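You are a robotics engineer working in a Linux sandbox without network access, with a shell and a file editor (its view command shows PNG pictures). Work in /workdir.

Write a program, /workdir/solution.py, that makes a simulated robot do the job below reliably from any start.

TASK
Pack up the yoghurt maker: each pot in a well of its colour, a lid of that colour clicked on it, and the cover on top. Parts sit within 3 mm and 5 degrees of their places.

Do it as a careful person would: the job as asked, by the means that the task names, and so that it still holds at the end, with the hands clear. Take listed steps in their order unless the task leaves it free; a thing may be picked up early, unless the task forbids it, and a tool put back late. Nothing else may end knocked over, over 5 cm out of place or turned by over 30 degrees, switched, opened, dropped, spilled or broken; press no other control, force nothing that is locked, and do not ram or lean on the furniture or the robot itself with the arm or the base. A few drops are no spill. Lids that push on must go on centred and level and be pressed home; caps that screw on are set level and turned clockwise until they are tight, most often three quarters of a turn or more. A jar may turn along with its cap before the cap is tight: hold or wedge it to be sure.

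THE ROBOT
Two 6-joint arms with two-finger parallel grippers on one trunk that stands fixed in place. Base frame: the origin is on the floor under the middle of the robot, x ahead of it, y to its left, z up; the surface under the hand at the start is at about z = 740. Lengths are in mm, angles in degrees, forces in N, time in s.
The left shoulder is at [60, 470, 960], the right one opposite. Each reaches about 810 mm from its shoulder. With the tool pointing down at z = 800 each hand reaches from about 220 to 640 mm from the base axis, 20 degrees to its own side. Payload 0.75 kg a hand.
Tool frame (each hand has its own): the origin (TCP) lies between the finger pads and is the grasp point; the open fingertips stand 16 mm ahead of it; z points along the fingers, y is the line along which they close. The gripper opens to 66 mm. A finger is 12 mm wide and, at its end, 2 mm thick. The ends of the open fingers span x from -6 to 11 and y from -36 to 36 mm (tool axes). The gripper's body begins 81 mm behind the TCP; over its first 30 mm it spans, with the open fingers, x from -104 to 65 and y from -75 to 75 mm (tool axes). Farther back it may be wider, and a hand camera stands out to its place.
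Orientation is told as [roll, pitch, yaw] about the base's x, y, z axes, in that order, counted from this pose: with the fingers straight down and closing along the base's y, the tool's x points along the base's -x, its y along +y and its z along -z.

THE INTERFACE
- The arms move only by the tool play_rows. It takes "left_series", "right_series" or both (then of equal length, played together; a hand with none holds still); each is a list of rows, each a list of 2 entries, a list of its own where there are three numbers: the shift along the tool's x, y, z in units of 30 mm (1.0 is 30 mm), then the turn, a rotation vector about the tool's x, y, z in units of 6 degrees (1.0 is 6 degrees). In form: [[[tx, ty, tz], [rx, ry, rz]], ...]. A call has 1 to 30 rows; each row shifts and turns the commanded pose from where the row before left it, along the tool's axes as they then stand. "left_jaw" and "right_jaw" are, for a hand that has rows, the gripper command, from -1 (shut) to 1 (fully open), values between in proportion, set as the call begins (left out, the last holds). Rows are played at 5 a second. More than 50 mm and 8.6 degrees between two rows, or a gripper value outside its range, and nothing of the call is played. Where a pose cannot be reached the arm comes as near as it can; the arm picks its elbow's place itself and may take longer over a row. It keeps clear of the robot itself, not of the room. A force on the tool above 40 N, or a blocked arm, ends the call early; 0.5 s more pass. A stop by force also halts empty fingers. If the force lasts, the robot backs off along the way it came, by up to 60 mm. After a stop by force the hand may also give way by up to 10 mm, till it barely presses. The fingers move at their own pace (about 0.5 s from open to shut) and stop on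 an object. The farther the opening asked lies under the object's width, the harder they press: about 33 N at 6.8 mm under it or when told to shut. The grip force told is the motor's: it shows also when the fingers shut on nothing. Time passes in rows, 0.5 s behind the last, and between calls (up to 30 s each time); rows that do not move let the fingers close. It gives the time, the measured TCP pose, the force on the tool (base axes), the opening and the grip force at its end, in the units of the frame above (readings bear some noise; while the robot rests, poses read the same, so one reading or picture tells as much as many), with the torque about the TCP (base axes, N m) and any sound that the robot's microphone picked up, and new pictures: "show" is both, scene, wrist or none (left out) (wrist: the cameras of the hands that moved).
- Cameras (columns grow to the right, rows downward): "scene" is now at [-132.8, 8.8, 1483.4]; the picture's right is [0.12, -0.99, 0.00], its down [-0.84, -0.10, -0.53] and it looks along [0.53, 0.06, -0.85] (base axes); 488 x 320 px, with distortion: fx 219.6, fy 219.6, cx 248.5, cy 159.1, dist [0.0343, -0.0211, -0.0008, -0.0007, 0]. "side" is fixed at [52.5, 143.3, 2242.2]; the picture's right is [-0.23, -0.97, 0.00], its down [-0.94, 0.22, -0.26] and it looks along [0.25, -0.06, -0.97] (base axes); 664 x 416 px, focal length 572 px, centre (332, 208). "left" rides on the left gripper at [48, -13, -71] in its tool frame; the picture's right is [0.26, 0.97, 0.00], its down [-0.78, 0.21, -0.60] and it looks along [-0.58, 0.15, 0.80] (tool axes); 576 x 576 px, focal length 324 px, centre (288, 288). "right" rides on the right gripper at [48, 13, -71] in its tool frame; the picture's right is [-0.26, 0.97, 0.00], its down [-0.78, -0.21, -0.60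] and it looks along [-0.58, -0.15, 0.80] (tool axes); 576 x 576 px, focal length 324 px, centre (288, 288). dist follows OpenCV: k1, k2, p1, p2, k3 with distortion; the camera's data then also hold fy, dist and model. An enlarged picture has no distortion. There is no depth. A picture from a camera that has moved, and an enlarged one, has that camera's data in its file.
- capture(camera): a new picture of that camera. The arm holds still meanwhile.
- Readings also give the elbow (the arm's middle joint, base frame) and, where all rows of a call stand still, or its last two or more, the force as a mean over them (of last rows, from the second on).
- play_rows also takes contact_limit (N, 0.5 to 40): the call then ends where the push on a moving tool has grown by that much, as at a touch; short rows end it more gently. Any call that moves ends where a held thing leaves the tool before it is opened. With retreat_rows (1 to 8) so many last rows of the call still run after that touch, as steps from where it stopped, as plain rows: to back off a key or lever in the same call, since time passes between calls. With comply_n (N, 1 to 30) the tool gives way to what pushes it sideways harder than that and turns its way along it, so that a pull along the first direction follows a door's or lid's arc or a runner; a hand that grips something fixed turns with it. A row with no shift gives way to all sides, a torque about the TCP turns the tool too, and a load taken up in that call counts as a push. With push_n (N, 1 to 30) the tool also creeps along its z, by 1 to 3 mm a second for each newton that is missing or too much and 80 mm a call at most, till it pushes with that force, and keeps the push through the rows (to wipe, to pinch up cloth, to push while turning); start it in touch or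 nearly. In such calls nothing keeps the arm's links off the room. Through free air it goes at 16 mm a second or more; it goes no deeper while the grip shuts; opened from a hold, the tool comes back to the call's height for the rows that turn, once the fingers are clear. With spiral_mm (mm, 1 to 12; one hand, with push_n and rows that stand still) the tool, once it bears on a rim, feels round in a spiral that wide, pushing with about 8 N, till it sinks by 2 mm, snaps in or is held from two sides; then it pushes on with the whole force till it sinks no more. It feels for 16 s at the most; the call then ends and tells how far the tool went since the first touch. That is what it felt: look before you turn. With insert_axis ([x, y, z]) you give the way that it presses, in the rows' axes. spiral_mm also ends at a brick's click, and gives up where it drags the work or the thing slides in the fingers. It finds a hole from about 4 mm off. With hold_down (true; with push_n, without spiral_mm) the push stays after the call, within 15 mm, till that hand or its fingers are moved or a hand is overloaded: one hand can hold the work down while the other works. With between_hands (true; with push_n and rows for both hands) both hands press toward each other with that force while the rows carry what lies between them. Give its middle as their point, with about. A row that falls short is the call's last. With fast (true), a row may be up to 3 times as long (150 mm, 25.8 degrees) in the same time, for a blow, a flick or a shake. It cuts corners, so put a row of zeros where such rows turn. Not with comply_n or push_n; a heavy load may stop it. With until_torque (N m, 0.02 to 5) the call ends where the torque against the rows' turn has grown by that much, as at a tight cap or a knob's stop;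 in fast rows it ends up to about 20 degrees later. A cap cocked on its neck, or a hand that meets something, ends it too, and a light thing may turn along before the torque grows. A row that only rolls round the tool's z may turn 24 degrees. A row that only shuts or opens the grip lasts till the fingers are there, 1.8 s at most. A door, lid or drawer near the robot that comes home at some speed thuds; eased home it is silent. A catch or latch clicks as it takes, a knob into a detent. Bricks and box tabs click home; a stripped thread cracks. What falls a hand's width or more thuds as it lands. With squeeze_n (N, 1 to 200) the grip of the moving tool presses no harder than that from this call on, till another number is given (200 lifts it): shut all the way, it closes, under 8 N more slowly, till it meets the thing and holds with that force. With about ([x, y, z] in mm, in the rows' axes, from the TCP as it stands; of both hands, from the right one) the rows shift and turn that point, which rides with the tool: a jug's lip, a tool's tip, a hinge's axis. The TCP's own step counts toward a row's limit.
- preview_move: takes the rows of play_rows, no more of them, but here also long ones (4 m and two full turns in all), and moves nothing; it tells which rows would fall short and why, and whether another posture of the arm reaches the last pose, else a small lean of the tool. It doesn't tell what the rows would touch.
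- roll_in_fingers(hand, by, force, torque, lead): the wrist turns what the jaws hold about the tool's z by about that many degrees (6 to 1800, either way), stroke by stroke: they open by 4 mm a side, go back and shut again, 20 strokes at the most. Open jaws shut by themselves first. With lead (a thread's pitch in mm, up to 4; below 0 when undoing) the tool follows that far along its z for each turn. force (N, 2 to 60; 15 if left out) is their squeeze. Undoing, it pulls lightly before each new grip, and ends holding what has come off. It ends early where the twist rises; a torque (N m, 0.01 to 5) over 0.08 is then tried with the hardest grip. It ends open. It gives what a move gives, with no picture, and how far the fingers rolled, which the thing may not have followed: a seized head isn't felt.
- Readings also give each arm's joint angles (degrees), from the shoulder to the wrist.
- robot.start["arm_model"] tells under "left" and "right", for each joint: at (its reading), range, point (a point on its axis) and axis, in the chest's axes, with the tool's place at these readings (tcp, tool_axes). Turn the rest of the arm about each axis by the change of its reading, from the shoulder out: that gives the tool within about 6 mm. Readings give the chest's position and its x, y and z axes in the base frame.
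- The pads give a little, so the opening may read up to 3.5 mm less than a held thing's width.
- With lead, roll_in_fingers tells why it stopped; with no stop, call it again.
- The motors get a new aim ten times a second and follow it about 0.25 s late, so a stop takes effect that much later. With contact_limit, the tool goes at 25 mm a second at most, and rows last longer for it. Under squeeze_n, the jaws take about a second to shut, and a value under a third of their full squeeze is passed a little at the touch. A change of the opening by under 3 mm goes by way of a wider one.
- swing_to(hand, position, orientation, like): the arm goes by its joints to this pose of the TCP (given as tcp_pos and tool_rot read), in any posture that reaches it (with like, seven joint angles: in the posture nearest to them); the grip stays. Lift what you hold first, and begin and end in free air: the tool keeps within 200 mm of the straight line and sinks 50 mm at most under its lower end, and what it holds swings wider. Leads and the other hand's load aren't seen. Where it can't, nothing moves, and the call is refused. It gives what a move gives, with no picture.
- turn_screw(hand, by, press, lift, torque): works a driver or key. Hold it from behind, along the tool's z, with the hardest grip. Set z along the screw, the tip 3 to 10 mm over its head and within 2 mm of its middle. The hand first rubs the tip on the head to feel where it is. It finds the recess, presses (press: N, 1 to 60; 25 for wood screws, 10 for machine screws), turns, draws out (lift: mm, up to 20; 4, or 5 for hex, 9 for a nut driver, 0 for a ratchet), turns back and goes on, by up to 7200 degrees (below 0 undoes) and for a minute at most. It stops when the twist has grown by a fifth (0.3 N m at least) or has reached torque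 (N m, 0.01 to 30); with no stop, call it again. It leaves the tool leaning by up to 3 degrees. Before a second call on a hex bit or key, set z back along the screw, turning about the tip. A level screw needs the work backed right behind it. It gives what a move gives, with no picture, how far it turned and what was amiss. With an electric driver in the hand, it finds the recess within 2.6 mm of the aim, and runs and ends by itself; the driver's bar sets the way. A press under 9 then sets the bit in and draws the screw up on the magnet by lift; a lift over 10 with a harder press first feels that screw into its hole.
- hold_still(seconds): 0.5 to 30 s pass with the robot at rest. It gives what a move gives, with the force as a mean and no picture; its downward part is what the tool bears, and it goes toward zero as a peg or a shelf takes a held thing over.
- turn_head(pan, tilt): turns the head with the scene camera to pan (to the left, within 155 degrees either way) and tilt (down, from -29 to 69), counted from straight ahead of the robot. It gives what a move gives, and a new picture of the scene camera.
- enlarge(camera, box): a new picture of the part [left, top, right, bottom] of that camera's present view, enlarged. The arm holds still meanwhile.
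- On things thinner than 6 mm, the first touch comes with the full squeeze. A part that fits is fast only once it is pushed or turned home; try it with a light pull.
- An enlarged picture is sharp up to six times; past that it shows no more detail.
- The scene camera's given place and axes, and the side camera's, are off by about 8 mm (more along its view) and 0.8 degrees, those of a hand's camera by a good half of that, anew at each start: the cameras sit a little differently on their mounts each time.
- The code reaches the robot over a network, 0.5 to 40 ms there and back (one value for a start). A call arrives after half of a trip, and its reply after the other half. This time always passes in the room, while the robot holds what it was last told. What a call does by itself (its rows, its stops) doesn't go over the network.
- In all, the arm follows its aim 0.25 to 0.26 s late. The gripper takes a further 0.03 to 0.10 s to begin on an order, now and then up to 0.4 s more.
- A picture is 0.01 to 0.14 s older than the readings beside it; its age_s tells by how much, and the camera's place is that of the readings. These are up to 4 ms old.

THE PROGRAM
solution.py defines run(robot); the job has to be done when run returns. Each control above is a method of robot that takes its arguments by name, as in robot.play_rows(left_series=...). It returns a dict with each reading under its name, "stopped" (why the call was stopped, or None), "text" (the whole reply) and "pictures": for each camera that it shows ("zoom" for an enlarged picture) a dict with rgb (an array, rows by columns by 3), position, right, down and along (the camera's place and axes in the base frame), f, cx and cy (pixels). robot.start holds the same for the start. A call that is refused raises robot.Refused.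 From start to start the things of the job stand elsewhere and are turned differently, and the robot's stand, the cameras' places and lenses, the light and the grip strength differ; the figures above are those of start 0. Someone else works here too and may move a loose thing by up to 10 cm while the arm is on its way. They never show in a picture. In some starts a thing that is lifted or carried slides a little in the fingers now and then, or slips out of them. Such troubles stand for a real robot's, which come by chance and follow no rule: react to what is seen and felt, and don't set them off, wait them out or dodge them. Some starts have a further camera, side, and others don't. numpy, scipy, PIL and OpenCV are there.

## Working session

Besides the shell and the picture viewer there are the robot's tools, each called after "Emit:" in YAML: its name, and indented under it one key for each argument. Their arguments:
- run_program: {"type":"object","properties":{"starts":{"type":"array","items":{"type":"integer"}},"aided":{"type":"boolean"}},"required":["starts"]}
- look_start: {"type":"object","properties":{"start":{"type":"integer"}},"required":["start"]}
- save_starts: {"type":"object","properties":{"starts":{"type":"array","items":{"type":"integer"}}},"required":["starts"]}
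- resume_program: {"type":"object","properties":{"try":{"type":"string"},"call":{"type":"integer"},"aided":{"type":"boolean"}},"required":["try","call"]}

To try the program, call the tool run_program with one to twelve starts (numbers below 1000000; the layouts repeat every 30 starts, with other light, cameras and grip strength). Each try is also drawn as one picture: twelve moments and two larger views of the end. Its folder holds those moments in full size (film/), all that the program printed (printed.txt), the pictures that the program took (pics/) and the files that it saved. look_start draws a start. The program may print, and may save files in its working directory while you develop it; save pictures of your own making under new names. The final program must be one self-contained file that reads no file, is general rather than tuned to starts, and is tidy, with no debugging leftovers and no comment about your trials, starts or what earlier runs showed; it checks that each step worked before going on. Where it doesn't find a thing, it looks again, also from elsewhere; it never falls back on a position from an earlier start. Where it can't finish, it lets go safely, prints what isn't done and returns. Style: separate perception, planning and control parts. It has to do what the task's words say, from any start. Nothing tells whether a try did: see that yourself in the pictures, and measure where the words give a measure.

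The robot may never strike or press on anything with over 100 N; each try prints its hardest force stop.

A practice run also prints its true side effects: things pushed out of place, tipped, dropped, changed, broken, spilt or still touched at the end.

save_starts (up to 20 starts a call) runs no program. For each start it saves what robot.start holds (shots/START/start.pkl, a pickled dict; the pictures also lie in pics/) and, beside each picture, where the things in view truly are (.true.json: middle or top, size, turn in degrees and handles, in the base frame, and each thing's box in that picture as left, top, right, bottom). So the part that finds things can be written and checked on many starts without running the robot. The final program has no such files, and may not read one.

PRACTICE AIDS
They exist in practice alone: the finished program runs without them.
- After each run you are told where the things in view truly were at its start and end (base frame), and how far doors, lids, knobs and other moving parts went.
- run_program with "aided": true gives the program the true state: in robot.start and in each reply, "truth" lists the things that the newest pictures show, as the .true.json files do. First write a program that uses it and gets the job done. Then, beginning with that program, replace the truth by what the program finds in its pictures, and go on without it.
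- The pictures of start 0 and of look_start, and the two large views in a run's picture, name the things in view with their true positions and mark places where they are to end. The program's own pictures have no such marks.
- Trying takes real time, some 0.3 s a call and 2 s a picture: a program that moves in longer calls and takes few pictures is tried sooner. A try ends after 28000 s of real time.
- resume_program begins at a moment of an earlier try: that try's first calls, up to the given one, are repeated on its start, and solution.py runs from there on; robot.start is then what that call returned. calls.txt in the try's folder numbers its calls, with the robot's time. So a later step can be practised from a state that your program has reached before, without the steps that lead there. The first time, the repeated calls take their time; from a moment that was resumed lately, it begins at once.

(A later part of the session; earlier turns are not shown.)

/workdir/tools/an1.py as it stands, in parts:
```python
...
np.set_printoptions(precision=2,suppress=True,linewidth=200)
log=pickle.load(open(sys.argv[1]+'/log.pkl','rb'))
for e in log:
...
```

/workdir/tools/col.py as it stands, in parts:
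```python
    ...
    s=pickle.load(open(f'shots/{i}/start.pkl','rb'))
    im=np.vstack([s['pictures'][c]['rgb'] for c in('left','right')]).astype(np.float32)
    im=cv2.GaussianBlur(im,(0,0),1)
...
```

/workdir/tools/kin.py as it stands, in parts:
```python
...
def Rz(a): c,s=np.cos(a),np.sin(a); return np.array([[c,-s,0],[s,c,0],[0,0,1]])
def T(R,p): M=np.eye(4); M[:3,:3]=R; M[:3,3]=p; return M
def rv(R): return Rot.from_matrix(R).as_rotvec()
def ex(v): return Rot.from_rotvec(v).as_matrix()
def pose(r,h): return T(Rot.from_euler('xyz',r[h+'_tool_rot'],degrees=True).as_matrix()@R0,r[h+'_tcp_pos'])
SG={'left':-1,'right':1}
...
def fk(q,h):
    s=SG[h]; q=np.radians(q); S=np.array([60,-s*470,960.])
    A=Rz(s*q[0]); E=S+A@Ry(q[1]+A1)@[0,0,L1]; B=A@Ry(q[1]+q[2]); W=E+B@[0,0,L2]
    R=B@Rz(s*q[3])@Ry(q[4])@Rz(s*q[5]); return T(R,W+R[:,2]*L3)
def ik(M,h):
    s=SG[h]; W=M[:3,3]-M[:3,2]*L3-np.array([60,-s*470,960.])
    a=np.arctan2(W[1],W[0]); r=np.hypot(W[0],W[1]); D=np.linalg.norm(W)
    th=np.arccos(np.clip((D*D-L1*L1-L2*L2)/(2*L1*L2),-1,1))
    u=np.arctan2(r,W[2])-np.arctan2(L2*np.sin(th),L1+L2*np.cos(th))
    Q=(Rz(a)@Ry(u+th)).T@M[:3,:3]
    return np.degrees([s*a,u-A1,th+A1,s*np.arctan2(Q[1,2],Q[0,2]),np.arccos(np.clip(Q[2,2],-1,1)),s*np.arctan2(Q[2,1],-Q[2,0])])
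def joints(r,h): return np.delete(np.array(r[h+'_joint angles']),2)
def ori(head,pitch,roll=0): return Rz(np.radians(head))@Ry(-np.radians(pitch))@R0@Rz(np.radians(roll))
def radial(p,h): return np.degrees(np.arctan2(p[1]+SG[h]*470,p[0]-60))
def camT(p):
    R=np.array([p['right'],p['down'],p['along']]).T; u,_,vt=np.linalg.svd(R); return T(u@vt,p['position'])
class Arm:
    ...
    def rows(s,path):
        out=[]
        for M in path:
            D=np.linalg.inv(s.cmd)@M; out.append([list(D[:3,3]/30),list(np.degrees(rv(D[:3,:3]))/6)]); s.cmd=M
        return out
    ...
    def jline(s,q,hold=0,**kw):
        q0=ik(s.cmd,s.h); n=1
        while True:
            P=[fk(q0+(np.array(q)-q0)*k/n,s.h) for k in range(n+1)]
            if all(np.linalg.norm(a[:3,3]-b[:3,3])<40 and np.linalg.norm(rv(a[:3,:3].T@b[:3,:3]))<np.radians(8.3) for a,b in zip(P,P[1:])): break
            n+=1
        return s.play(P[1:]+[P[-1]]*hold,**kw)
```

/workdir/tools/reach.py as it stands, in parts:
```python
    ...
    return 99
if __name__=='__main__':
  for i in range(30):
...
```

View /workdir/views/a.png

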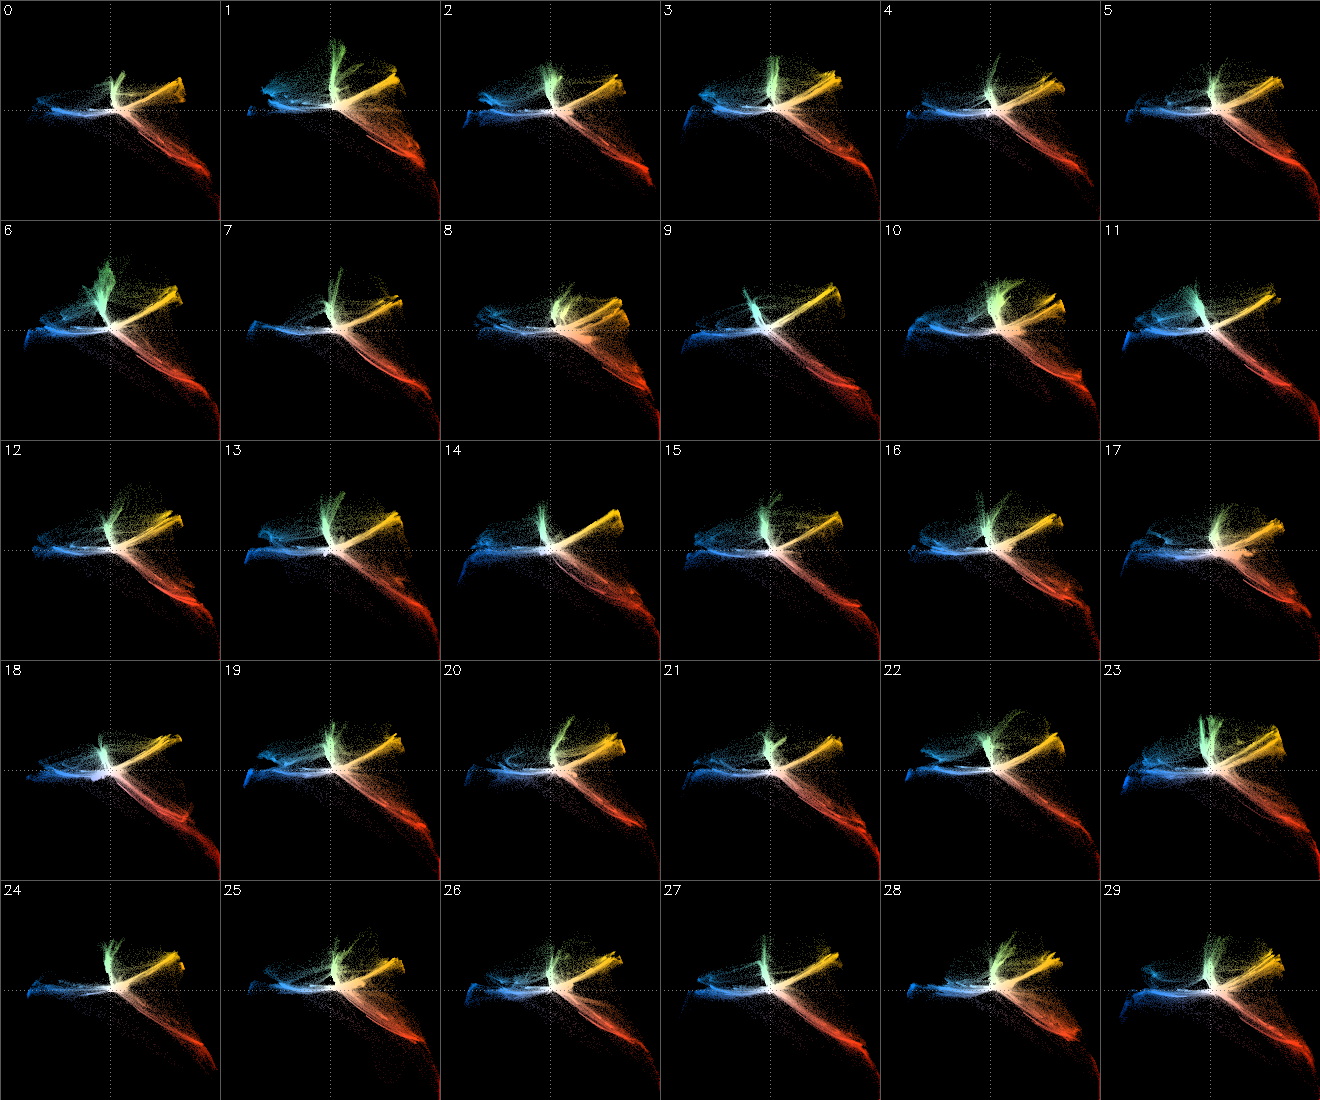

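```bash
cd /workdir; cat > tools/vis.py <<'E'
import numpy as np, cv2
from kin import *
COLOURS=('red','yellow','blue')
HUES=np.array([[.62,-.21],[.48,.115],[-.52,.02]])
class View:
    def __init__(s,pic):
        rgb=pic['rgb'].astype(np.float32); s.raw=pic['rgb']
        s.f,s.c=pic['f'],np.array([pic['cx']-.5,pic['cy']-.5]); s.pose=camT(pic)
        p=rgb[::3,::3].reshape(-1,3); S=p.sum(1)+1
        u=(p[:,0]-p[:,2])/S; v=(p[:,1]-(p[:,0]+p[:,2])/2)/S
        g=p[(np.abs(u-.03)<.2)&(np.abs(v)<.035)&(S>90)]
        g=g[g.sum(1)>=np.percentile(g.sum(1),50)]
        s.img=rgb/np.median(g,0).astype(np.float32)
        b=cv2.GaussianBlur(s.img,(0,0),.7); S=b.sum(2)+.12
        u=(b[...,0]-b[...,2])/S; v=(b[...,1]-(b[...,0]+b[...,2])/2)/S
        s.tint=[]
        for hu,hv in HUES:
            n=np.hypot(hu,hv); al=(u*hu+v*hv)/n; ac=np.abs(v*hu-u*hv)/n
            s.tint.append((np.clip((al/n-.15)/.5,0,1)*np.clip((.30*al+.02-ac)/.04,0,1)).astype(np.float32))
        s.dark=(b.max(2)<.2).astype(np.float32)
    def project(s,P): return P[...,:2]/P[...,2:]*s.f+s.c
def samp(im,xy): return cv2.remap(im,xy[...,0].astype(np.float32),xy[...,1].astype(np.float32),cv2.INTER_LINEAR,borderMode=cv2.BORDER_REPLICATE)
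def ap(M,P): return P@M[:3,:3].T+M[:3,3]
def edges(view,px,n,col,w):
    s=np.arange(-w-4,w+4.01,.5); xy=px[:,None]+n[:,None]*s[None,:,None]
    m=np.zeros(xy.shape[:2],np.float32)
    for k in range(3):
        if (col==k).any(): m[col==k]=samp(view.tint[k],xy[col==k])
    e=m[:,4:-12]-m[:,12:-4]; e=(e+m[:,6:-10]-m[:,10:-6])/2
    i=np.argmax(e*np.exp(-.5*(s[8:-8]/(1.2*w))**2),1); r=np.arange(len(px)); ok=e[r,i]>.33
    at=s[8:-8][i]; t=np.arange(-2.5,2.51,.5)
    for _ in range(2):
        q=samp(view.img,px[:,None]+n[:,None]*(at[:,None]+t)[...,None])
        a,b=q[:,:2].mean(1),q[:,-2:].mean(1); d=a-b
        fr=np.clip(((q-b[:,None])*d[:,None]).sum(2)/((d*d).sum(1)[:,None]+1e-6),0,1)
        at=at+np.clip(np.trapezoid(fr,t,axis=1)-2.5,-1.5,1.5)
    h,wd=view.img.shape[:2]; p=px+n*at[:,None]
    ok&=(p>3).all(1)&(p<[wd-4,h-4]).all(1)&(samp(view.dark,(p+4*n)[None])[0]<.5)
    return p,ok
E
cat > tools/cal_base.py <<'E'
import sys; sys.path.insert(0,'tools')
from vis import *
from scipy.optimize import least_squares
np.set_printoptions(precision=2,suppress=True,linewidth=200)
LAY=[(1,-1,2),(0,-1,1),(-1,-1,0),(1,1,1),(0,1,0),(-1,1,2)]
ph=np.linspace(0,2*np.pi,72,endpoint=False); U=np.c_[np.cos(ph),np.sin(ph),0*ph]
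def model(g,C):
    px,py,ro,ri,hr,dep=g[:6]; out=[]
    for i,j,c in LAY:
        ctr=np.array([i*px,j*py/2,0]); d=C-ctr; near=(U@d)>ro
        out.append((ctr+U*ro-np.outer(near,[0,0,hr]),U,np.ones(72,bool),c,1))
        # hole: top circle where bottom visible behind it, bottom circle where visible through top
        Pt=ctr+U*ri; Pb=Pt-[0,0,dep]
        hit=C+(Pt-C)*((C[2]+dep)/C[2]); out.append((Pt,U,np.hypot(*(hit-ctr)[:,:2].T)<ri-1,c,-1))
        hit=C+(Pb-C)*(C[2]/(C[2]+dep)); out.append((Pb,U,np.hypot(*(hit-ctr)[:,:2].T)<ri-1,c,-1))
    return [np.concatenate(x) for x in([o[0] for o in out],[o[1] for o in out],[o[2] for o in out],[np.full(72,o[3]) for o in out],[np.full(72,o[4]) for o in out])]
def upd(M,x): return M@T(ex(x[:3]/100),x[3:6])
def meas(v,M,g,w,outer=False):
    C=np.linalg.inv(M)[:3,3]; P,N,vis,col,sg=model(g,C)
    if outer: vis=vis&(sg>0)
    p=v.project(ap(M,P)); t=v.project(ap(M,P+np.c_[-N[:,1],N[:,0],0*N[:,0]]*.1))-p; n=np.c_[t[:,1],-t[:,0]]; n/=np.linalg.norm(n,axis=1)[:,None]
    n*=(np.sign(((v.project(ap(M,P+N*.1))-p)*n).sum(1))*sg)[:,None]
    q,ok=edges(v,p,n,col,w); return C,q,n,ok&vis
def res(v,M,g,m): C,q,n,ok=m; return ((v.project(ap(M,model(g,C)[0][ok]))-q[ok])*n[ok]).sum(1)
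def fit(v,M,g,ws=(45,30,20,10,6,3)):
    for w in ws:
        m=meas(v,M,g,w,w>8); x=least_squares(lambda x:np.r_[res(v,upd(M,x),g,m),x*w/20],np.zeros(6),loss='cauchy',f_scale=w/5).x; M=upd(M,x)
    return M
if __name__=='__main__':
    g=np.array([70,72,33,29,1.5,36.])
    D=[]
    for run,c in(('runs/004_start13',(471,79)),('runs/004_start29',(469,80))):
        B=T(Rz(-np.pi/2),[c[0],c[1],785.])
        for e in pickle.load(open(run+'/log.pkl','rb')):
            if e['r']['pictures']:
                v=View(e['r']['pictures']['left']); D.append([v,fit(v,np.linalg.inv(v.pose)@B,g),B,e])
    for it in range(4):
        ms=[meas(v,M,g,4) for v,M,_,_ in D]; good=[k for k in range(len(D)) if ms[k][3].sum()>250][::2]
        def f(x):
            gg=np.r_[g[0],x[:5]]; return np.concatenate([res(D[k][0],upd(D[k][1],x[5+6*i:11+6*i]),gg,ms[k]) for i,k in enumerate(good)])
        x=least_squares(f,np.r_[g[1:],np.zeros(6*len(good))],loss='cauchy',f_scale=.6,max_nfev=6).x; g[1:]=x[:5]; print(g,len(good))
        for d in D: d[1]=fit(d[0],d[1],g,(12,6,3))
    out=[]
    for v,M,B,e in D:
        m=meas(v,M,g,3); r=res(v,M,g,m); Ct=B@np.linalg.inv(M); Er=Ct@np.linalg.inv(v.pose); tp=pose(e['r'],'left')
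        print(m[3].sum(),'%.2f'%np.median(abs(r)),joints(e['r'],'left'),'dp',ap(Er,tp[:3,3])-tp[:3,3],'rot',np.degrees(rv(Er[:3,:3])),'tool',tp[:3,:3].T@np.degrees(rv(Er[:3,:3])))
        out.append((M,B,v.pose,tp,joints(e['r'],'left')))
    pickle.dump((g,out),open('views/calbase.pkl','wb'))
E
time python3 tools/cal_base.py
```

```text
[70.   77.77 32.98 28.24  1.28 27.93] 21
[70.   78.06 33.   28.42  1.65 27.32] 21
[70.   78.06 33.   28.43  1.64 27.31] 21
[70.   78.06 33.   28.43  1.64 27.3 ] 21
583 0.16 [ 44.4  51.   27.7   0.2 101.4   1.2] dp [-1.87 -5.31 -3.61] rot [ 1.1  -1.27 -1.83] tool [-1.67 -0.16  1.83]
494 0.17 [44.1 54.1 32.2  0.2 93.3  0.6] dp [-1.66 -4.93 -3.69] rot [ 1.06 -1.24 -1.99] tool [-1.61 -0.16  2.  ]
429 0.19 [ 44.2  53.8  36.2   0.   91.2 -44. ] dp [-4.04 -1.45 -3.22] rot [ 0.89 -0.96 -2.07] tool [-1.02  0.89  2.05]
476 0.25 [ 44.3  50.3  42.9   0.1  87.8 -89. ] dp [-3.14  3.14 -3.4 ] rot [ 0.69 -0.62 -2.16] tool [0.03 0.97 2.14]
466 0.20 [  44.2   47.9   47.3    0.1   85.6 -139.3] dp [ 0.49  5.42 -3.48] rot [ 1.08 -0.45 -2.17] tool [1.13 0.4  2.15]
526 0.19 [43.3 54.4 32.9  0.  92.8 44.1] dp [ 2.67 -5.25 -3.52] rot [ 1.27 -1.14 -2.02] tool [-1.26 -1.15  2.02]
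538 0.19 [42.9 52.4 38.7  0.3 90.4 88.5] dp [ 5.96 -2.97 -3.54] rot [ 1.44 -0.89 -2.11] tool [-0.38 -1.71  2.06]
486 0.17 [ 42.8  48.7  45.8   0.3  86.4 148.7] dp [ 5.85  2.59 -3.34] rot [ 1.43 -0.74 -2.18] tool [ 1.13 -1.2   2.16]
516 0.19 [ 39.5  24.1  87.1   8.7  51.  155.9] dp [ 4.58  3.17 -4.24] rot [ 1.72 -0.85 -2.48] tool [ 0.7  -1.06  2.87]
544 0.18 [ 34.4  10.8 109.9  28.3  30.6 134.9] dp [ 3.52  2.93 -5.04] rot [ 1.75 -0.93 -2.52] tool [-0.02 -1.04  3.03]
567 0.20 [43.9 22.9 87.5  0.2 49.8  0.6] dp [-1.98 -4.68 -3.28] rot [ 1.34 -1.36 -2.36] tool [-0.98 -0.06  2.87]
562 0.23 [ 44.4   4.8 122.9  -3.2  12.8   4. ] dp [-3.13 -4.99 -3.19] rot [ 1.42 -1.53 -2.38] tool [-0.09 -0.14  3.16]
584 0.16 [ 44.4  53.6  15.    0.1 110.    1.4] dp [-2.6  -4.97 -3.84] rot [ 1.02 -1.28 -1.61] tool [-1.57 -0.23  1.65]
555 0.16 [ 44.4  61.8  15.6   0.3 120.2   1. ] dp [-2.06 -4.58 -3.6 ] rot [ 0.88 -0.75 -1.74] tool [-1.63  0.07  1.31]
409 0.17 [43.9 58.1 32.4  0.1 89.3  0.1] dp [-1.57 -4.86 -3.87] rot [ 1.1  -1.15 -2.08] tool [-1.59 -0.07  2.08]
448 0.18 [43.8 57.9 28.8  0.1 93.2  0.1] dp [-1.66 -4.99 -3.61] rot [ 1.06 -1.18 -2.01] tool [-1.58 -0.12  2.01]
417 0.20 [43.8 57.6 33.4  0.1 88.7  0.1] dp [-1.56 -4.98 -3.74] rot [ 1.11 -1.14 -2.08] tool [-1.58 -0.06  2.09]
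398 0.18 [42.8 64.7 16.8  0.1 97.2 -0.6] dp [-2.4  -4.49 -3.63] rot [ 1.09 -1.24 -1.85] tool [-1.61 -0.15  1.89]
407 0.18 [43.4 58.3 32.2  0.1 89.3 -0.2] dp [-1.52 -4.88 -3.56] rot [ 1.13 -1.18 -2.09] tool [-1.62 -0.08  2.1 ]
435 0.19 [42.7 54.  40.5  0.1 85.3 -0.8] dp [-1.29 -4.89 -3.51] rot [ 1.06 -1.13 -2.15] tool [-1.54 -0.08  2.16]
431 0.19 [43.4 57.1 31.7  0.1 90.  -0.2] dp [-1.51 -5.08 -3.52] rot [ 1.1  -1.22 -2.06] tool [-1.59 -0.12  2.09]
577 0.15 [ 44.5  49.5  30.7   0.1 100.3   1. ] dp [-5.03 -1.1   0.68] rot [ 0.01 -1.75 -3.86] tool [-1.24 -1.27  3.85]
504 0.16 [44.3 53.2 34.2  0.1 92.4  0.6] dp [-4.7  -0.71  0.55] rot [-0.04 -1.72 -4.04] tool [-1.14 -1.27  4.05]
438 0.22 [ 44.2  52.5  38.8   0.1  89.9 -43.9] dp [-1.76  0.88  0.8 ] rot [ 0.01 -1.16 -4.13] tool [-1.21  0.03  4.11]
475 0.20 [ 44.4  49.7  44.    0.2  87.5 -88.9] dp [ 1.38 -0.12  0.94] rot [ 0.35 -1.01 -4.21] tool [-0.48  1.03  4.19]
476 0.19 [  44.3   47.5   48.1    0.    85.4 -139.3] dp [ 2.66 -3.15  0.83] rot [ 0.87 -1.25 -4.2 ] tool [1.   1.24 4.18]
556 0.17 [43.4 52.8 36.   0.4 91.6 44. ] dp [-5.39 -3.55  0.65] rot [ 0.04 -2.04 -4.09] tool [-0.05 -2.04  4.09]
560 0.16 [42.8 51.7 40.2  0.3 89.2 88.6] dp [-3.93 -6.16  0.69] rot [ 0.39 -2.19 -4.17] tool [ 1.29 -1.89  4.14]
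502 0.16 [ 42.8  47.9  47.1   0.2  86.  148.9] dp [-0.18 -6.7   0.83] rot [ 0.94 -2.1  -4.24] tool [ 2.34 -0.37  4.21]
524 0.17 [ 39.2  23.7  87.7   9.   50.8 155.5] dp [-0.67 -5.37  2.94] rot [ 1.88 -2.85 -4.13] tool [ 1.84 -0.19  5.03]
574 0.18 [ 34.1  10.4 110.4  28.9  30.6 134. ] dp [-2.14 -3.53  2.5 ] rot [ 2.45 -3.46 -3.53] tool [ 1.49 -0.34  5.3 ]
567 0.23 [44.  22.4 88.2 -0.2 49.8  1.1] dp [-5.89 -0.65  0.28] rot [ 0.7  -2.41 -4.56] tool [-0.49 -1.27  5.02]
554 0.21 [ 44.5   4.4 123.3  -1.7  12.9   2.3] dp [-8.07 -1.46 -0.4 ] rot [ 1.28 -3.03 -4.47] tool [ 0.5  -1.29  5.37]
589 0.16 [ 44.9  52.1  17.4   0.  110.2   1.2] dp [-5.59 -1.25  1.05] rot [-0.1  -1.85 -3.65] tool [-1.18 -1.4   3.66]
570 0.16 [ 44.5  60.4  18.6   0.2 120.4   0.7] dp [-3.75 -2.39  1.11] rot [-0.72 -0.83 -3.49] tool [-1.21 -1.1   3.27]
473 0.17 [43.9 56.  35.9  0.3 89.5  0.1] dp [-4.4  -0.74  0.89] rot [-0.15 -1.6  -4.13] tool [-1.09 -1.24  4.11]
496 0.17 [43.9 56.  31.6  0.3 93.7  0.1] dp [-4.61 -0.86  0.35] rot [-0.12 -1.63 -4.04] tool [-1.14 -1.24  4.02]
471 0.15 [43.9 55.9 34.8  0.3 89.9  0.1] dp [-4.57 -0.7   0.75] rot [-0.08 -1.62 -4.13] tool [-1.11 -1.2   4.12]
421 0.18 [42.8 63.1 19.7  0.3 97.6 -0.9] dp [-4.75 -0.87  0.64] rot [-0.04 -1.71 -3.95] tool [-1.18 -1.25  3.95]
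455 0.16 [43.4 57.1 33.8  0.3 90.5 -0.5] dp [-4.45 -0.71  0.68] rot [-0.12 -1.6  -4.11] tool [-1.13 -1.21  4.09]
457 0.19 [42.9 52.7 42.3  0.3 86.4 -1. ] dp [-4.4  -0.69  0.64] rot [-0.08 -1.58 -4.2 ] tool [-1.13 -1.18  4.18]
465 0.16 [43.5 55.2 35.2  0.3 90.  -0.4] dp [-4.58 -0.62  0.48] rot [-0.07 -1.64 -4.1 ] tool [-1.1  -1.21  4.1 ]
real	1m28.354s
user	0m59.506s
sys	0m33.381s
```

```bash
cd /workdir; export OMP_NUM_THREADS=1 OPENBLAS_NUM_THREADS=1; cat >> tools/kin.py <<'E'
def jac(q,h):
    M=fk(q,h); J=np.zeros((6,6))
    for i in range(6):
        d=np.zeros(6); d[i]=.01; N=fk(q+d,h); J[:3,i]=(N[:3,3]-M[:3,3])/.01; J[3:,i]=np.degrees(rv(N[:3,:3]@M[:3,:3].T))/.01
    return J
def tau(r,h):
    J=jac(joints(r,h),h); return J[:3].T@np.array(r[h+'_wrist_force'])*180/np.pi/1000+J[3:].T@np.array(r[h+'_torque'])
E
cat > tools/an2.py <<'E'
import sys; sys.path.insert(0,'tools')
from kin import *
np.set_printoptions(precision=2,suppress=True,linewidth=200)
log=pickle.load(open(sys.argv[1]+'/log.pkl','rb'))
for j in range(6):
    E=[e for e in log if e['tag'].startswith('j%d'%j)]
    print('joint',j)
    print(' dq ',np.diff([ik(pose(e['r'],'left'),'left')[j] for e in [log[[id(x) for x in log].index(id(E[0]))-1]]+E]))
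    print(' c-q',np.array([ik(e['cmd'],'left')[j]-ik(pose(e['r'],'left'),'left')[j] for e in E]))
    print(' tau',np.array([tau(e['r'],'left')[j] for e in E]))
for e in log:
    if e['tag'] in('look','step'): print(ik(e['cmd'],'left')-joints(e['r'],'left'),tau(e['r'],'left'))
E
python3 tools/an2.py runs/004_start13
cat > tools/an3.py <<'E'
import sys; sys.path.insert(0,'tools')
from kin import *
from scipy.optimize import least_squares
np.set_printoptions(precision=2,suppress=True,linewidth=200)
g,out=pickle.load(open('views/calbase.pkl','rb'))
for D in(out[:21],out[21:]):
  for sag in (0,1):
    def f(x):
        R=[]
        for M,B,cam,tp,q in D:
            q=ik(tp,'left'); dq=x[:6].copy(); r=np.radians(q); tz=tp[:3,2]
            if sag:
                a=np.sin(r[1]+A1);b=np.sin(r[1]+r[2]);c=np.sin(r[1]+r[2]+r[4]); dq[1]+=x[18]*(a+.6*b+.2*c); dq[2]+=x[19]*(b+.35*c); dq[4]+=x[20]*c
            Ct=fk(q+dq,'left')@np.linalg.inv(fk(q,'left'))@tp@T(ex(np.radians(x[6:9])),x[9:12])@np.linalg.inv(tp)@cam
            Bp=B@T(ex(np.radians(x[12:15])),x[15:18]); Er=np.linalg.inv(Bp)@Ct@M
            R+= [Er[:3,3],np.degrees(rv(Er[:3,:3]))*3]
        return np.r_[np.concatenate(R),x[:12]*.1,x[12:14]*10,x[14],x[15:18]*.5,x[18:]*.1]
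    s=least_squares(f,np.zeros(21)); x=s.x; print('dq',x[:6],'tool',x[6:12],'B',x[12:18],'sag',x[18:]); r=s.fun[:126].reshape(-1,6); print(' rms',r.std(0)/[1,1,1,3,3,3])
E
python3 tools/an3.py
```

```text
joint 0
 dq  [ 3.23  0.01 -0.12 -0.53 -0.5  -0.63 -1.02 -3.31  0.01  0.38  0.56  0.5   0.5   1.04  0.04  0.01  0.02]
 c-q [ 0.05 -0.2  -0.33 -0.3  -0.3  -0.17 -0.15  0.15  0.39  0.27  0.21  0.21  0.21  0.17  0.13  0.12  0.1 ]
 tau [ 0.17  0.01  0.01  0.59  0.23 -0.7   0.19 -0.09 -0.5  -0.45 -0.21 -0.01 -0.18  0.35 -0.17 -0.55 -0.27]
joint 1
 dq  [ 1.48  0.33  0.03 -0.    0.16 -0.21 -0.95 -3.47 -0.16 -0.03 -0.09  0.05  0.65  0.99  0.18 -0.13  0.07]
 c-q [ 1.08  0.5   0.23 -0.27 -0.93 -1.22 -1.27 -0.8  -0.4  -0.11  0.47  0.92  0.76  0.77  0.59  0.72  0.65]
 tau [-1.81  1.86 -0.8  -1.24  1.04  2.25  0.17  0.59 -1.21  1.38  1.31  0.63  2.25  1.94  1.06  1.55  0.94]
joint 2
 dq  [ 2.14  0.39 -1.18  0.09 -0.2   0.18 -1.37 -2.2  -0.05  0.12  0.66  0.43 -0.71  1.09  0.02  0.12  0.09]
 c-q [-0.34 -0.98 -0.04 -0.63 -0.93 -1.61 -1.24 -2.04 -1.74 -1.61 -1.77 -1.7  -0.48 -0.57 -0.59 -0.71 -0.81]
 tau [-1.29  3.25  2.78  2.11  0.8  -1.99  1.07 -0.95 -2.75  1.66 -2.49 -2.33  0.26 -1.74 -2.16 -2.26 -1.64]
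joint 3
 dq  [ 2.91  0.1  -0.1  -0.39 -0.51 -0.5  -0.99 -2.91 -0.08  0.    0.4   0.4   0.89  0.5   0.1  -0.   -0.  ]
 c-q [ 0.26 -0.09 -0.24 -0.35 -0.35 -0.34 -0.35 -0.44 -0.11  0.14  0.24  0.34 -0.06  0.44  0.34  0.34  0.35]
 tau [-0.1  -0.02  0.18  0.01 -0.01 -0.02  0.11  0.21  0.04 -0.05 -0.12 -0.11 -0.05 -0.05  0.06 -0.1  -0.02]
joint 4
 dq  [ 2.69  0.66 -0.89 -0.39 -0.05 -0.82 -1.42 -2.31 -0.12 -0.61  1.46  0.18  0.55  1.38  0.3   0.08 -0.18]
 c-q [2.11 1.2  1.84 1.73 1.28 1.59 2.01 1.32 1.68 2.54 1.58 1.9  1.85 1.47 1.17 1.09 1.26]
 tau [-1.65  2.89 -0.57 -0.55  1.58 -1.06 -2.09  1.69  1.61 -2.39  0.33  0.71  0.92  2.38  2.35  2.14  1.83]
joint 5
 dq  [ 2.59  0.07  0.   -0.4  -0.29 -0.66 -0.98 -2.95 -0.13 -0.01  0.21  0.87  0.21  1.27  0.11  0.01  0.01]
 c-q [ 0.26 -0.06 -0.31 -0.4  -0.62 -0.46 -0.47 -0.53 -0.15  0.11  0.4   0.03  0.32  0.05 -0.06 -0.07 -0.08]
 tau [-0.1  -0.08 -0.11  0.09  0.06  0.08  0.08  0.07  0.05  0.01 -0.08 -0.1  -0.07 -0.07 -0.08 -0.06 -0.07]
[-0.09 -0.32  0.91 -0.2  -0.69 -0.46] [-0.33  1.24  2.65 -0.11  2.79  0.1 ]
[-0.3  -0.37  2.1  -0.2  -1.33 -0.37] [ 0.02 -1.76 -1.04  0.01 -0.14  0.07]
[ 0.22 -2.03  1.86  0.   -1.03 -0.15] [-0.1  -1.16 -2.71  0.07 -2.56  0.08]
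[ 0.25 -1.38  0.56 -0.1  -0.18 -0.02] [ 0.05 -0.64 -2.35 -0.03 -2.22  0.06]
[-0.18 -1.17  0.28 -0.1   0.09 -0.25] [ 0.07 -0.61 -3.23 -0.03 -3.02  0.05]
[-0.24 -1.21  2.44  0.   -1.33  0.39] [ 0.01 -1.34 -1.59 -0.03 -1.14 -0.07]
[-0.3  -1.76  1.5  -0.3  -1.25  0.53] [ 0.33  1.87  1.55  0.04  0.63 -0.08]
[ 0.07 -1.42  0.75 -0.3  -0.23  0.6 ] [ 0.37 -1.19 -3.4   0.17 -2.92 -0.06]
[-0.49 -1.11  0.44 -0.21 -0.15  0.25] [ 0.18  0.15 -2.12  0.04 -1.45 -0.1 ]
[-0.52 -0.93  0.6   0.1  -0.35 -0.58] [ 0.27  0.16 -2.22  0.3  -1.07  0.02]
[ 0.25  0.31 -0.31 -0.46 -0.19  0.11] [-0.01  0.77  2.46  0.    1.37  0.04]
[ 0.54 -0.44 -0.01 -0.76 -0.01  0.91] [-0.5   0.66 -1.44 -0.07 -0.61 -0.01]
[ 0.26  1.86 -3.77 -0.1   3.31 -0.31] [ 0.02 -0.01  0.63 -0.01  1.13  0.07]
[-0.23  2.59 -4.37 -0.05  4.18 -0.3 ] [ 0.42 -1.22 -0.66  0.14 -0.08  0.03]
[-0.26 -2.56  2.23 -0.1   0.53 -0.03] [ 0.45 -0.4  -2.13  0.19 -2.48  0.02]
[-0.16 -2.02  1.34 -0.1   0.77 -0.03] [0.49 1.7  1.4  0.17 0.7  0.04]
[-0.16 -2.06  1.23 -0.1   1.13 -0.03] [ 0.05 -1.53 -3.52  0.   -3.46  0.  ]
[-0.16 -1.82  3.43 -0.1  -0.31 -0.33] [-0.06  0.    0.86 -0.05  1.47  0.09]
[ 0.24 -2.76  2.43 -0.1   0.53  0.27] [-0.03 -1.   -3.06 -0.09 -3.29 -0.07]
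[-0.15 -2.63  2.14 -0.1   0.68 -0.22] [-0.2  -0.65 -3.15 -0.09 -3.18  0.04]
[ 0.24 -1.56  2.93 -0.1  -0.17  0.27] [-0.12  1.85  3.26 -0.08  3.   -0.09]
dq [ 0.37  0.06  0.23 -1.34 -0.07 -0.71] tool [-0.16 -0.31  0.7  -1.23 -5.33  0.67] B [-0.05 -0.04  0.27 -1.   -1.21  1.08] sag [0. 0. 0.]
 rms [0.32 0.3  0.15 0.07 0.06 0.03]
dq [ 0.38  0.48  0.72 -1.34 -0.1  -0.71] tool [-0.16 -0.31  0.71 -1.26 -5.3   0.22] B [-0.05 -0.04  0.26 -0.64 -0.82  0.61] sag [-0.17 -0.65  0.05]
 rms [0.29 0.28 0.17 0.07 0.06 0.03]
dq [ 0.85 -0.03  0.29 -1.52 -1.13 -1.76] tool [ 0.44 -0.39  1.76  4.05 -0.46 -2.23] B [-0.02  0.   -0.29  1.06  1.29  0.29] sag [0. 0. 0.]
 rms [0.14 0.11 0.19 0.07 0.07 0.03]
dq [ 0.85 -0.13  0.31 -1.52 -1.13 -1.76] tool [ 0.44 -0.4   1.76  4.07 -0.46 -2.13] B [-0.02  0.   -0.29  0.96  1.18  0.4 ] sag [ 0.04  0.03 -0.02]
 rms [0.15 0.12 0.19 0.07 0.07 0.03]
```

```bash
cd /workdir; cat > exp2.py <<'E'
def run(robot):
    log=[]; A={h:Arm(robot,h,log) for h in('left','right')}
    try:
        for h,a in A.items():
            s=-SG[h]; r=540 if h=='left' else 430
            p=np.array([60+r*.8,s*(470-r*.6),1000.]); M=T(ori(radial(p,h),0),p); a.jline(ik(M,h))
        def step(d,tag,hold=0,**kw):
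            k={}
            for h,a in A.items():
                M=a.cmd.copy(); M[:3,3]+=Rz(np.radians(radial(M[:3,3],h)))@d; k[h+'_series']=a.rows([M]*(1+hold))
            r=robot.play_rows(**k,**kw)
            log.append(dict(tag=tag,cmds={h:a.cmd.copy() for h,a in A.items()},r=r))
        for i in range(8): step([0,0,0],'zero')
        for i in range(8): step([0,0,-5],'z5')
        for i in range(12): step([0,0,-1],'z1')
        for i in range(14): step([.5,0,0],'r+')
        for i in range(14): step([-.5,0,0],'r-')
        for i in range(14): step([0,.5,0],'t+')
        for i in range(14): step([0,-.5,0],'t-')
        for i in range(4): step([0,0,-5],'z5h',hold=4)
        for i in range(4): step([0,0,-5],'z5c',contact_limit=20)
        for i in range(3):
            r=robot.hold_still(seconds=3); log.append(dict(tag='hold',cmds={h:a.cmd.copy() for h,a in A.items()},r=r))
    finally:
        pickle.dump(log,open('log.pkl','wb'))
E
cat tools/kin.py exp2.py > solution.py
cat > tools/an4.py <<'E'
import sys; sys.path.insert(0,'tools')
from kin import *
np.set_printoptions(precision=1,suppress=True,linewidth=200)
log=[e for e in pickle.load(open(sys.argv[1]+'/log.pkl','rb')) if 'cmds' in e]
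for h in('left','right'):
  print('=====',h)
  for tag in dict.fromkeys(e['tag'] for e in log):
    E=[e for e in log if e['tag']==tag]
    d=np.array([Rz(np.radians(radial(e['cmds'][h][:3,3],h))).T@(pose(e['r'],h)[:3,3]-e['cmds'][h][:3,3]) for e in E])
    q=np.array([ik(e['cmds'][h],h)-ik(pose(e['r'],h),h) for e in E])
    print(tag,'r',d[:,0],'t',d[:,1],'z',d[:,2])
    with np.printoptions(precision=0): print('   q1',(q[:,1]*100).astype(int),'q2',(q[:,2]*100).astype(int),'q4',(q[:,4]*100).astype(int))
E
```

```text
(no output)
```

Emit:
run_program:
  starts: [13]

```text
start 13: the program ran to its end; ended at 83 s after 97 calls; force stops 0; side effects: none; picture: runs/005_start13/film.png
truly, at the start (base frame, mm): yoghurt maker base middle [471.0, 79.0, 767.0], turned -90.0 degrees; yoghurt pot middle [449.0, -302.0, 782.0], turned -90.0 degrees; yoghurt pot middle [319.0, -263.0, 782.0], turned 152.0 degrees; yoghurt pot middle [449.0, -118.0, 782.0], turned -90.0 degrees; yoghurt pot middle [608.0, -366.0, 778.0], turned -116.0 degrees; yoghurt pot middle [465.0, -215.0, 782.0], turned 7.0 degrees; yoghurt pot middle [636.0, -89.0, 774.0], turned -15.0 degrees; clear cover middle [497.0, 370.0, 790.0], turned -90.0 degrees; pot lid middle [331.0, 392.0, 756.0], turned -35.0 degrees; pot lid middle [351.0, -148.0, 756.0], turned -33.0 degrees; pot lid middle [329.0, 494.0, 756.0], turned 134.0 degrees; pot lid middle [418.0, -435.0, 748.0], turned 149.0 degrees; pot lid middle [648.0, -271.0, 748.0], turned -135.0 degrees; pot lid middle [353.0, 261.0, 756.0], turned 157.0 degrees; parts board middle [449.0, -210.0, 744.0], turned -90.0 degrees; parts board middle [449.0, 370.0, 744.0], turned -90.0 degrees
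truly, at the end (base frame, mm): yoghurt maker base middle [471.0, 79.0, 767.0], turned -90.0 degrees; yoghurt pot middle [449.0, -302.0, 782.0], turned -90.0 degrees; yoghurt pot middle [319.0, -263.0, 782.0], turned 152.0 degrees; yoghurt pot middle [449.0, -118.0, 782.0], turned -90.0 degrees; yoghurt pot middle [608.0, -366.0, 778.0], turned -116.0 degrees; yoghurt pot middle [465.0, -215.0, 782.0], turned 7.0 degrees; yoghurt pot middle [636.0, -89.0, 774.0], turned -15.0 degrees; clear cover middle [497.0, 370.0, 790.0], turned -90.0 degrees; pot lid middle [331.0, 392.0, 756.0], turned -35.0 degrees; pot lid middle [351.0, -148.0, 756.0], turned -33.0 degrees; pot lid middle [329.0, 494.0, 756.0], turned 134.0 degrees; pot lid middle [418.0, -435.0, 748.0], turned 149.0 degrees; pot lid middle [648.0, -271.0, 748.0], turned -135.0 degrees; pot lid middle [353.0, 261.0, 756.0], turned 157.0 degrees; parts board middle [449.0, -210.0, 744.0], turned -90.0 degrees; parts board middle [449.0, 370.0, 744.0], turned -90.0 degrees
```

```bash
cd /workdir; python3 tools/an4.py $(ls -d runs/* | tail -1)
```

```text
===== left
zero r [-0.8 -0.9 -0.9 -0.8 -0.8 -0.7 -0.7 -0.7] t [2.1 1.9 2.  1.9 1.9 2.  1.9 1.9] z [1.5 1.5 1.5 1.5 1.5 1.5 1.5 1.5]
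   q1 [37 42 38 36 36 32 30 30] q2 [-40 -47 -41 -37 -37 -30 -26 -26] q4 [12 15 13 10 10  8  6  6]
z5 r [0.8 1.5 1.6 2.3 1.6 1.  1.4 0.2] t [2.1 2.  2.  1.8 1.8 1.7 1.8 1.6] z [ 0.1 -1.5 -3.1 -3.2 -7.4 -9.9 -8.3 -9.9]
   q1 [  -4  -49  -72  -94 -119 -116 -124 -107] q2 [ 10  61  71 109  74  21  65   4] q4 [ 14 -11 -19 -35 -24   5 -21   3]
z1 r [ 0.3  0.5  0.7  1.   0.7  0.1  0.3  0.6  0.7  0.8 -0.1 -0.1] t [1.6 1.3 1.3 1.2 1.5 1.4 1.4 1.3 1.3 1.2 1.2 1.2] z [-8.7 -9.2 -8.3 -7.7 -7.8 -9.7 -8.6 -7.5 -7.1 -6.6 -9.  -8.1]
   q1 [-101  -98 -103 -102 -106  -96  -95  -93  -95  -99  -93  -93] q2 [ 17   2  28  37  42 -10   7  24  36  53  -2  14] q4 [ -5  16  -4  -5 -16  17   8  -1 -10 -24   6 -10]
r+ r [-0.7 -1.1 -0.8 -1.2 -1.2 -1.5 -2.  -1.2 -1.7 -1.1 -1.5 -0.5 -0.9 -0.8] t [1.1 1.  0.9 0.9 0.9 0.9 0.8 0.8 0.8 0.9 0.9 0.6 0.7 0.7] z [-8.  -7.9 -5.7 -5.5 -3.1 -2.8 -2.7 -0.3 -0.3  1.   1.   1.8  1.8  1.5]
   q1 [-65 -52 -40 -29  -7   4  17  28  43  44  59  25  39  35] q2 [-34 -56 -36 -52 -46 -60 -84 -56 -85 -62 -88 -12 -37 -35] q4 [20 29 16 21 13 16 26 18 31 27 39 -3  7 10]
r- r [-0.2  1.1  1.6  2.   1.9  1.4  1.6  2.   1.7  1.8  0.9  1.3  1.8  1.2] t [0.6 0.9 0.9 0.9 0.4 0.7 0.6 0.5 0.4 0.5 0.4 0.4 0.4 0.3] z [  1.5   1.1   1.    0.8  -0.6  -3.7  -4.8  -4.8  -6.6  -7.9  -9.6  -9.8  -9.8 -10. ]
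   q1 [  16   -1  -17  -41  -49  -64  -92 -105 -107 -131 -137 -139 -154 -134] q2 [ -1  23  50  91  79  46  76 100  67  86  64  64  91  51] q4 [ -4   8  -3 -29 -19  -2 -23 -34 -10 -25 -27 -15 -27  -6]
t+ r [1.2 1.2 1.2 0.8 1.1 1.1 1.1 1.1 0.9 0.9 0.8 0.9 0.8 0.8] t [-0.2 -0.7 -1.2 -1.8 -2.  -2.5 -2.9 -3.4 -2.9 -3.3 -3.8 -3.6 -4.  -4.4] z [-9.9 -9.8 -9.6 -9.5 -9.4 -9.3 -9.2 -9.3 -9.1 -9.  -8.9 -9.  -8.9 -8.8]
   q1 [-134 -134 -133 -133 -132 -132 -130 -133 -126 -124 -122 -125 -124 -122] q2 [52 54 58 59 59 61 59 62 54 52 51 55 53 52] q4 [ -8 -10 -14 -25 -16 -18 -19 -19 -17 -18 -18 -19 -19 -20]
t- r [0.8 0.8 0.8 0.6 0.6 1.  0.9 0.8 0.8 0.8 0.2 0.2 0.2 0.3] t [-3.9 -3.3 -2.8 -1.9 -1.4 -0.9 -0.4 -0.1  0.3  0.8  1.2  1.6  2.1  2.3] z [-8.7 -8.6 -8.5 -8.3 -8.2 -8.4 -8.4 -9.5 -9.5 -9.4 -9.2 -9.  -8.8 -8.4]
   q1 [-122 -112 -112 -104 -104 -107 -105 -113 -110 -110 -105 -102 -102 -105] q2 [54 37 39 30 32 33 29 22 18 20 14 13 16 29] q4 [-22  -5  -7  -5  -7   3   5  10  12  10   1   0  -4 -14]
z5h r [1.3 1.2 0.7 1.4] t [2.2 2.2 2.  1.7] z [-6.2 -4.9 -5.4 -2.8]
   q1 [-95 -92 -78 -63] q2 [53 73 39 61] q4 [ -8 -30 -10 -17]
z5c r [0.7 0.9 1.8 1.2] t [1.7 1.6 1.7 1.6] z [-3.9 -2.9  0.5  0.9]
   q1 [-58 -52 -28 -18] q2 [30 39 61 50] q4 [ -2  -6 -12 -22]
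hold r [1.  1.1 1. ] t [1.4 0.9 0.7] z [0.5 0.2 0. ]
   q1 [-14 -27 -25] q2 [36 53 45] q4 [-11 -26 -20]
===== right
zero r [1.2 1.2 1.1 1.  0.7 0.7 0.7 0.6] t [2.1 2.1 2.1 2.  1.8 1.7 1.7 1.7] z [2.7 2.6 2.4 2.3 2.2 2.1 2.  1.9]
   q1 [ 9  9  5  6 11 12 11  5] q2 [37 35 38 35 26 22 21 27] q4 [ -7  -5 -13 -11  -7  -4  -3 -13]
z5 r [0.7 1.5 1.3 1.5 1.6 1.8 1.8 1.8] t [1.9 1.8 1.7 1.5 1.6 1.8 1.7 1.6] z [3.7 4.8 5.3 4.9 5.4 4.9 5.  5.5]
   q1 [23 19 19 21 23 11 14 22] q2 [36 64 74 63 70 78 76 74] q4 [-20 -33 -53 -35 -44 -50 -51 -47]
z1 r [0.9 0.9 0.8 0.9 0.8 1.3 1.3 1.9 0.9 1.5 2.  1.5] t [1.6 1.6 1.5 1.3 1.4 1.6 1.6 1.5 1.4 1.4 1.1 1.4] z [4.4 4.7 5.1 4.6 4.8 4.5 5.4 5.2 5.1 5.9 5.2 4.5]
   q1 [29 30 35 31 34 22 27 17 27 33 22 20] q2 [43 47 48 44 44 54 66 77 60 66 69 57] q4 [-32 -37 -43 -35 -38 -37 -53 -54 -57 -50 -42 -38]
r+ r [ 1.2  0.4 -0.3 -0.8 -1.1 -2.  -2.6 -1.8 -2.2 -2.6 -2.4 -2.4 -2.  -2.5] t [1.4 1.5 1.3 1.3 1.3 1.3 1.2 1.2 1.2 1.2 1.2 1.2 1.3 1.2] z [ 4.   3.8  2.   2.   1.   0.6  0.4 -0.2 -0.1  0.  -0.1  0.3 -0.4 -0.3]
   q1 [25 38 21 30 25 27 30 13 21 28 24 19  9 18] q2 [ 41  17   7  -6 -18 -29 -38 -23 -34 -43 -38 -23 -22 -33] q4 [-27 -16 -19 -14  -7 -18 -22 -19 -17 -15 -15 -35 -26 -24]
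r- r [-1.8 -1.2 -0.7 -0.2  0.8  1.4  0.6  1.1  1.5  1.9  1.5  1.8  2.3  1.6] t [1.2 1.3 1.3 1.3 1.2 1.2 1.2 1.1 1.1 1.1 1.1 1.1 1.2 1. ] z [-0.2 -0.1 -0.1 -0.1 -0.2 -0.3 -1.8 -1.9 -1.9 -1.9 -3.2 -3.2 -3.3 -4.8]
   q1 [  13    1   -7  -16  -28  -40  -46  -55  -63  -71  -82  -89  -97 -107] q2 [-24  -4   9  22  38  54  34  45  57  69  60  70  80  65] q4 [-19 -26 -31 -36 -30 -34 -27 -30 -33 -37 -37 -41 -43 -37]
t+ r [1.6 1.5 1.5 1.4 1.3 1.2 0.9 0.8 0.8 0.9 0.8 0.8 0.8 0.8] t [ 0.5 -0.  -0.5 -1.  -1.5 -1.9 -1.5 -1.9 -2.3 -2.3 -2.1 -2.5 -2.3 -2.8] z [-4.8 -4.8 -4.7 -4.7 -4.7 -4.6 -4.8 -4.8 -4.7 -4.6 -4.5 -4.4 -4.4 -4.3]
   q1 [-107 -104 -104 -101 -100  -98  -93  -92  -90  -92  -90  -89  -89  -88] q2 [65 61 62 58 56 55 43 43 42 47 45 46 45 47] q4 [-37 -36 -38 -36 -36 -37 -30 -30 -31 -34 -35 -36 -36 -38]
t- r [0.8 0.8 0.8 0.8 0.7 0.7 0.7 0.7 0.7 0.7 0.7 0.6 0.5 0.2] t [-2.3 -1.8 -1.2 -0.7 -0.   0.5  1.   1.4  1.9  2.4  2.9  3.3  3.7  3.1] z [-4.3 -4.3 -4.2 -4.2 -4.2 -4.1 -4.1 -4.  -4.  -3.9 -3.9 -3.9 -3.8 -3.7]
   q1 [-89 -89 -81 -81 -81 -80 -80 -78 -78 -78 -78 -77 -75 -68] q2 [48 48 38 38 37 38 38 38 38 39 39 37 37 28] q4 [-38 -38 -26 -26 -26 -28 -28 -29 -29 -31 -31 -30 -31 -30]
z5h r [1.2 1.6 1.3 1.2] t [3.1 2.9 2.8 2.6] z [-0.6  1.7  4.   5.1]
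   q1 [-44 -12  12  41] q2 [54 53 61 40] q4 [-40 -30 -53 -31]
z5c r [0.7 2.1 1.9 2.1] t [2.5 2.6 2.5 2.4] z [4.5 5.2 5.3 4.9]
   q1 [41 29 34 23] q2 [28 61 55 64] q4 [-29 -40 -39 -48]
hold r [1.3 0.8 0.5] t [2.2 2.  1.9] z [3.7 2.9 2.4]
   q1 [23 19 14] q2 [40 29 27] q4 [-33 -29 -31]
```

```bash
cd /workdir; python3 - <<'E'
import cv2,numpy as np,pickle
def g(im): return (255*(im/255.)**0.45).astype(np.uint8)
T=[]
for i,h in((1,'left'),(10,'left'),(3,'right'),(8,'right')):
    im=pickle.load(open(f'shots/{i}/start.pkl','rb'))['pictures'][h]['rgb'][150:400,70:506,::-1]
    T.append(cv2.resize(g(im),None,fx=1.8,fy=1.8,interpolation=cv2.INTER_CUBIC))
cv2.imwrite('views/a.png',np.vstack([np.hstack(T[:2]),np.hstack(T[2:])]))
E
```

```text
(no output)
```

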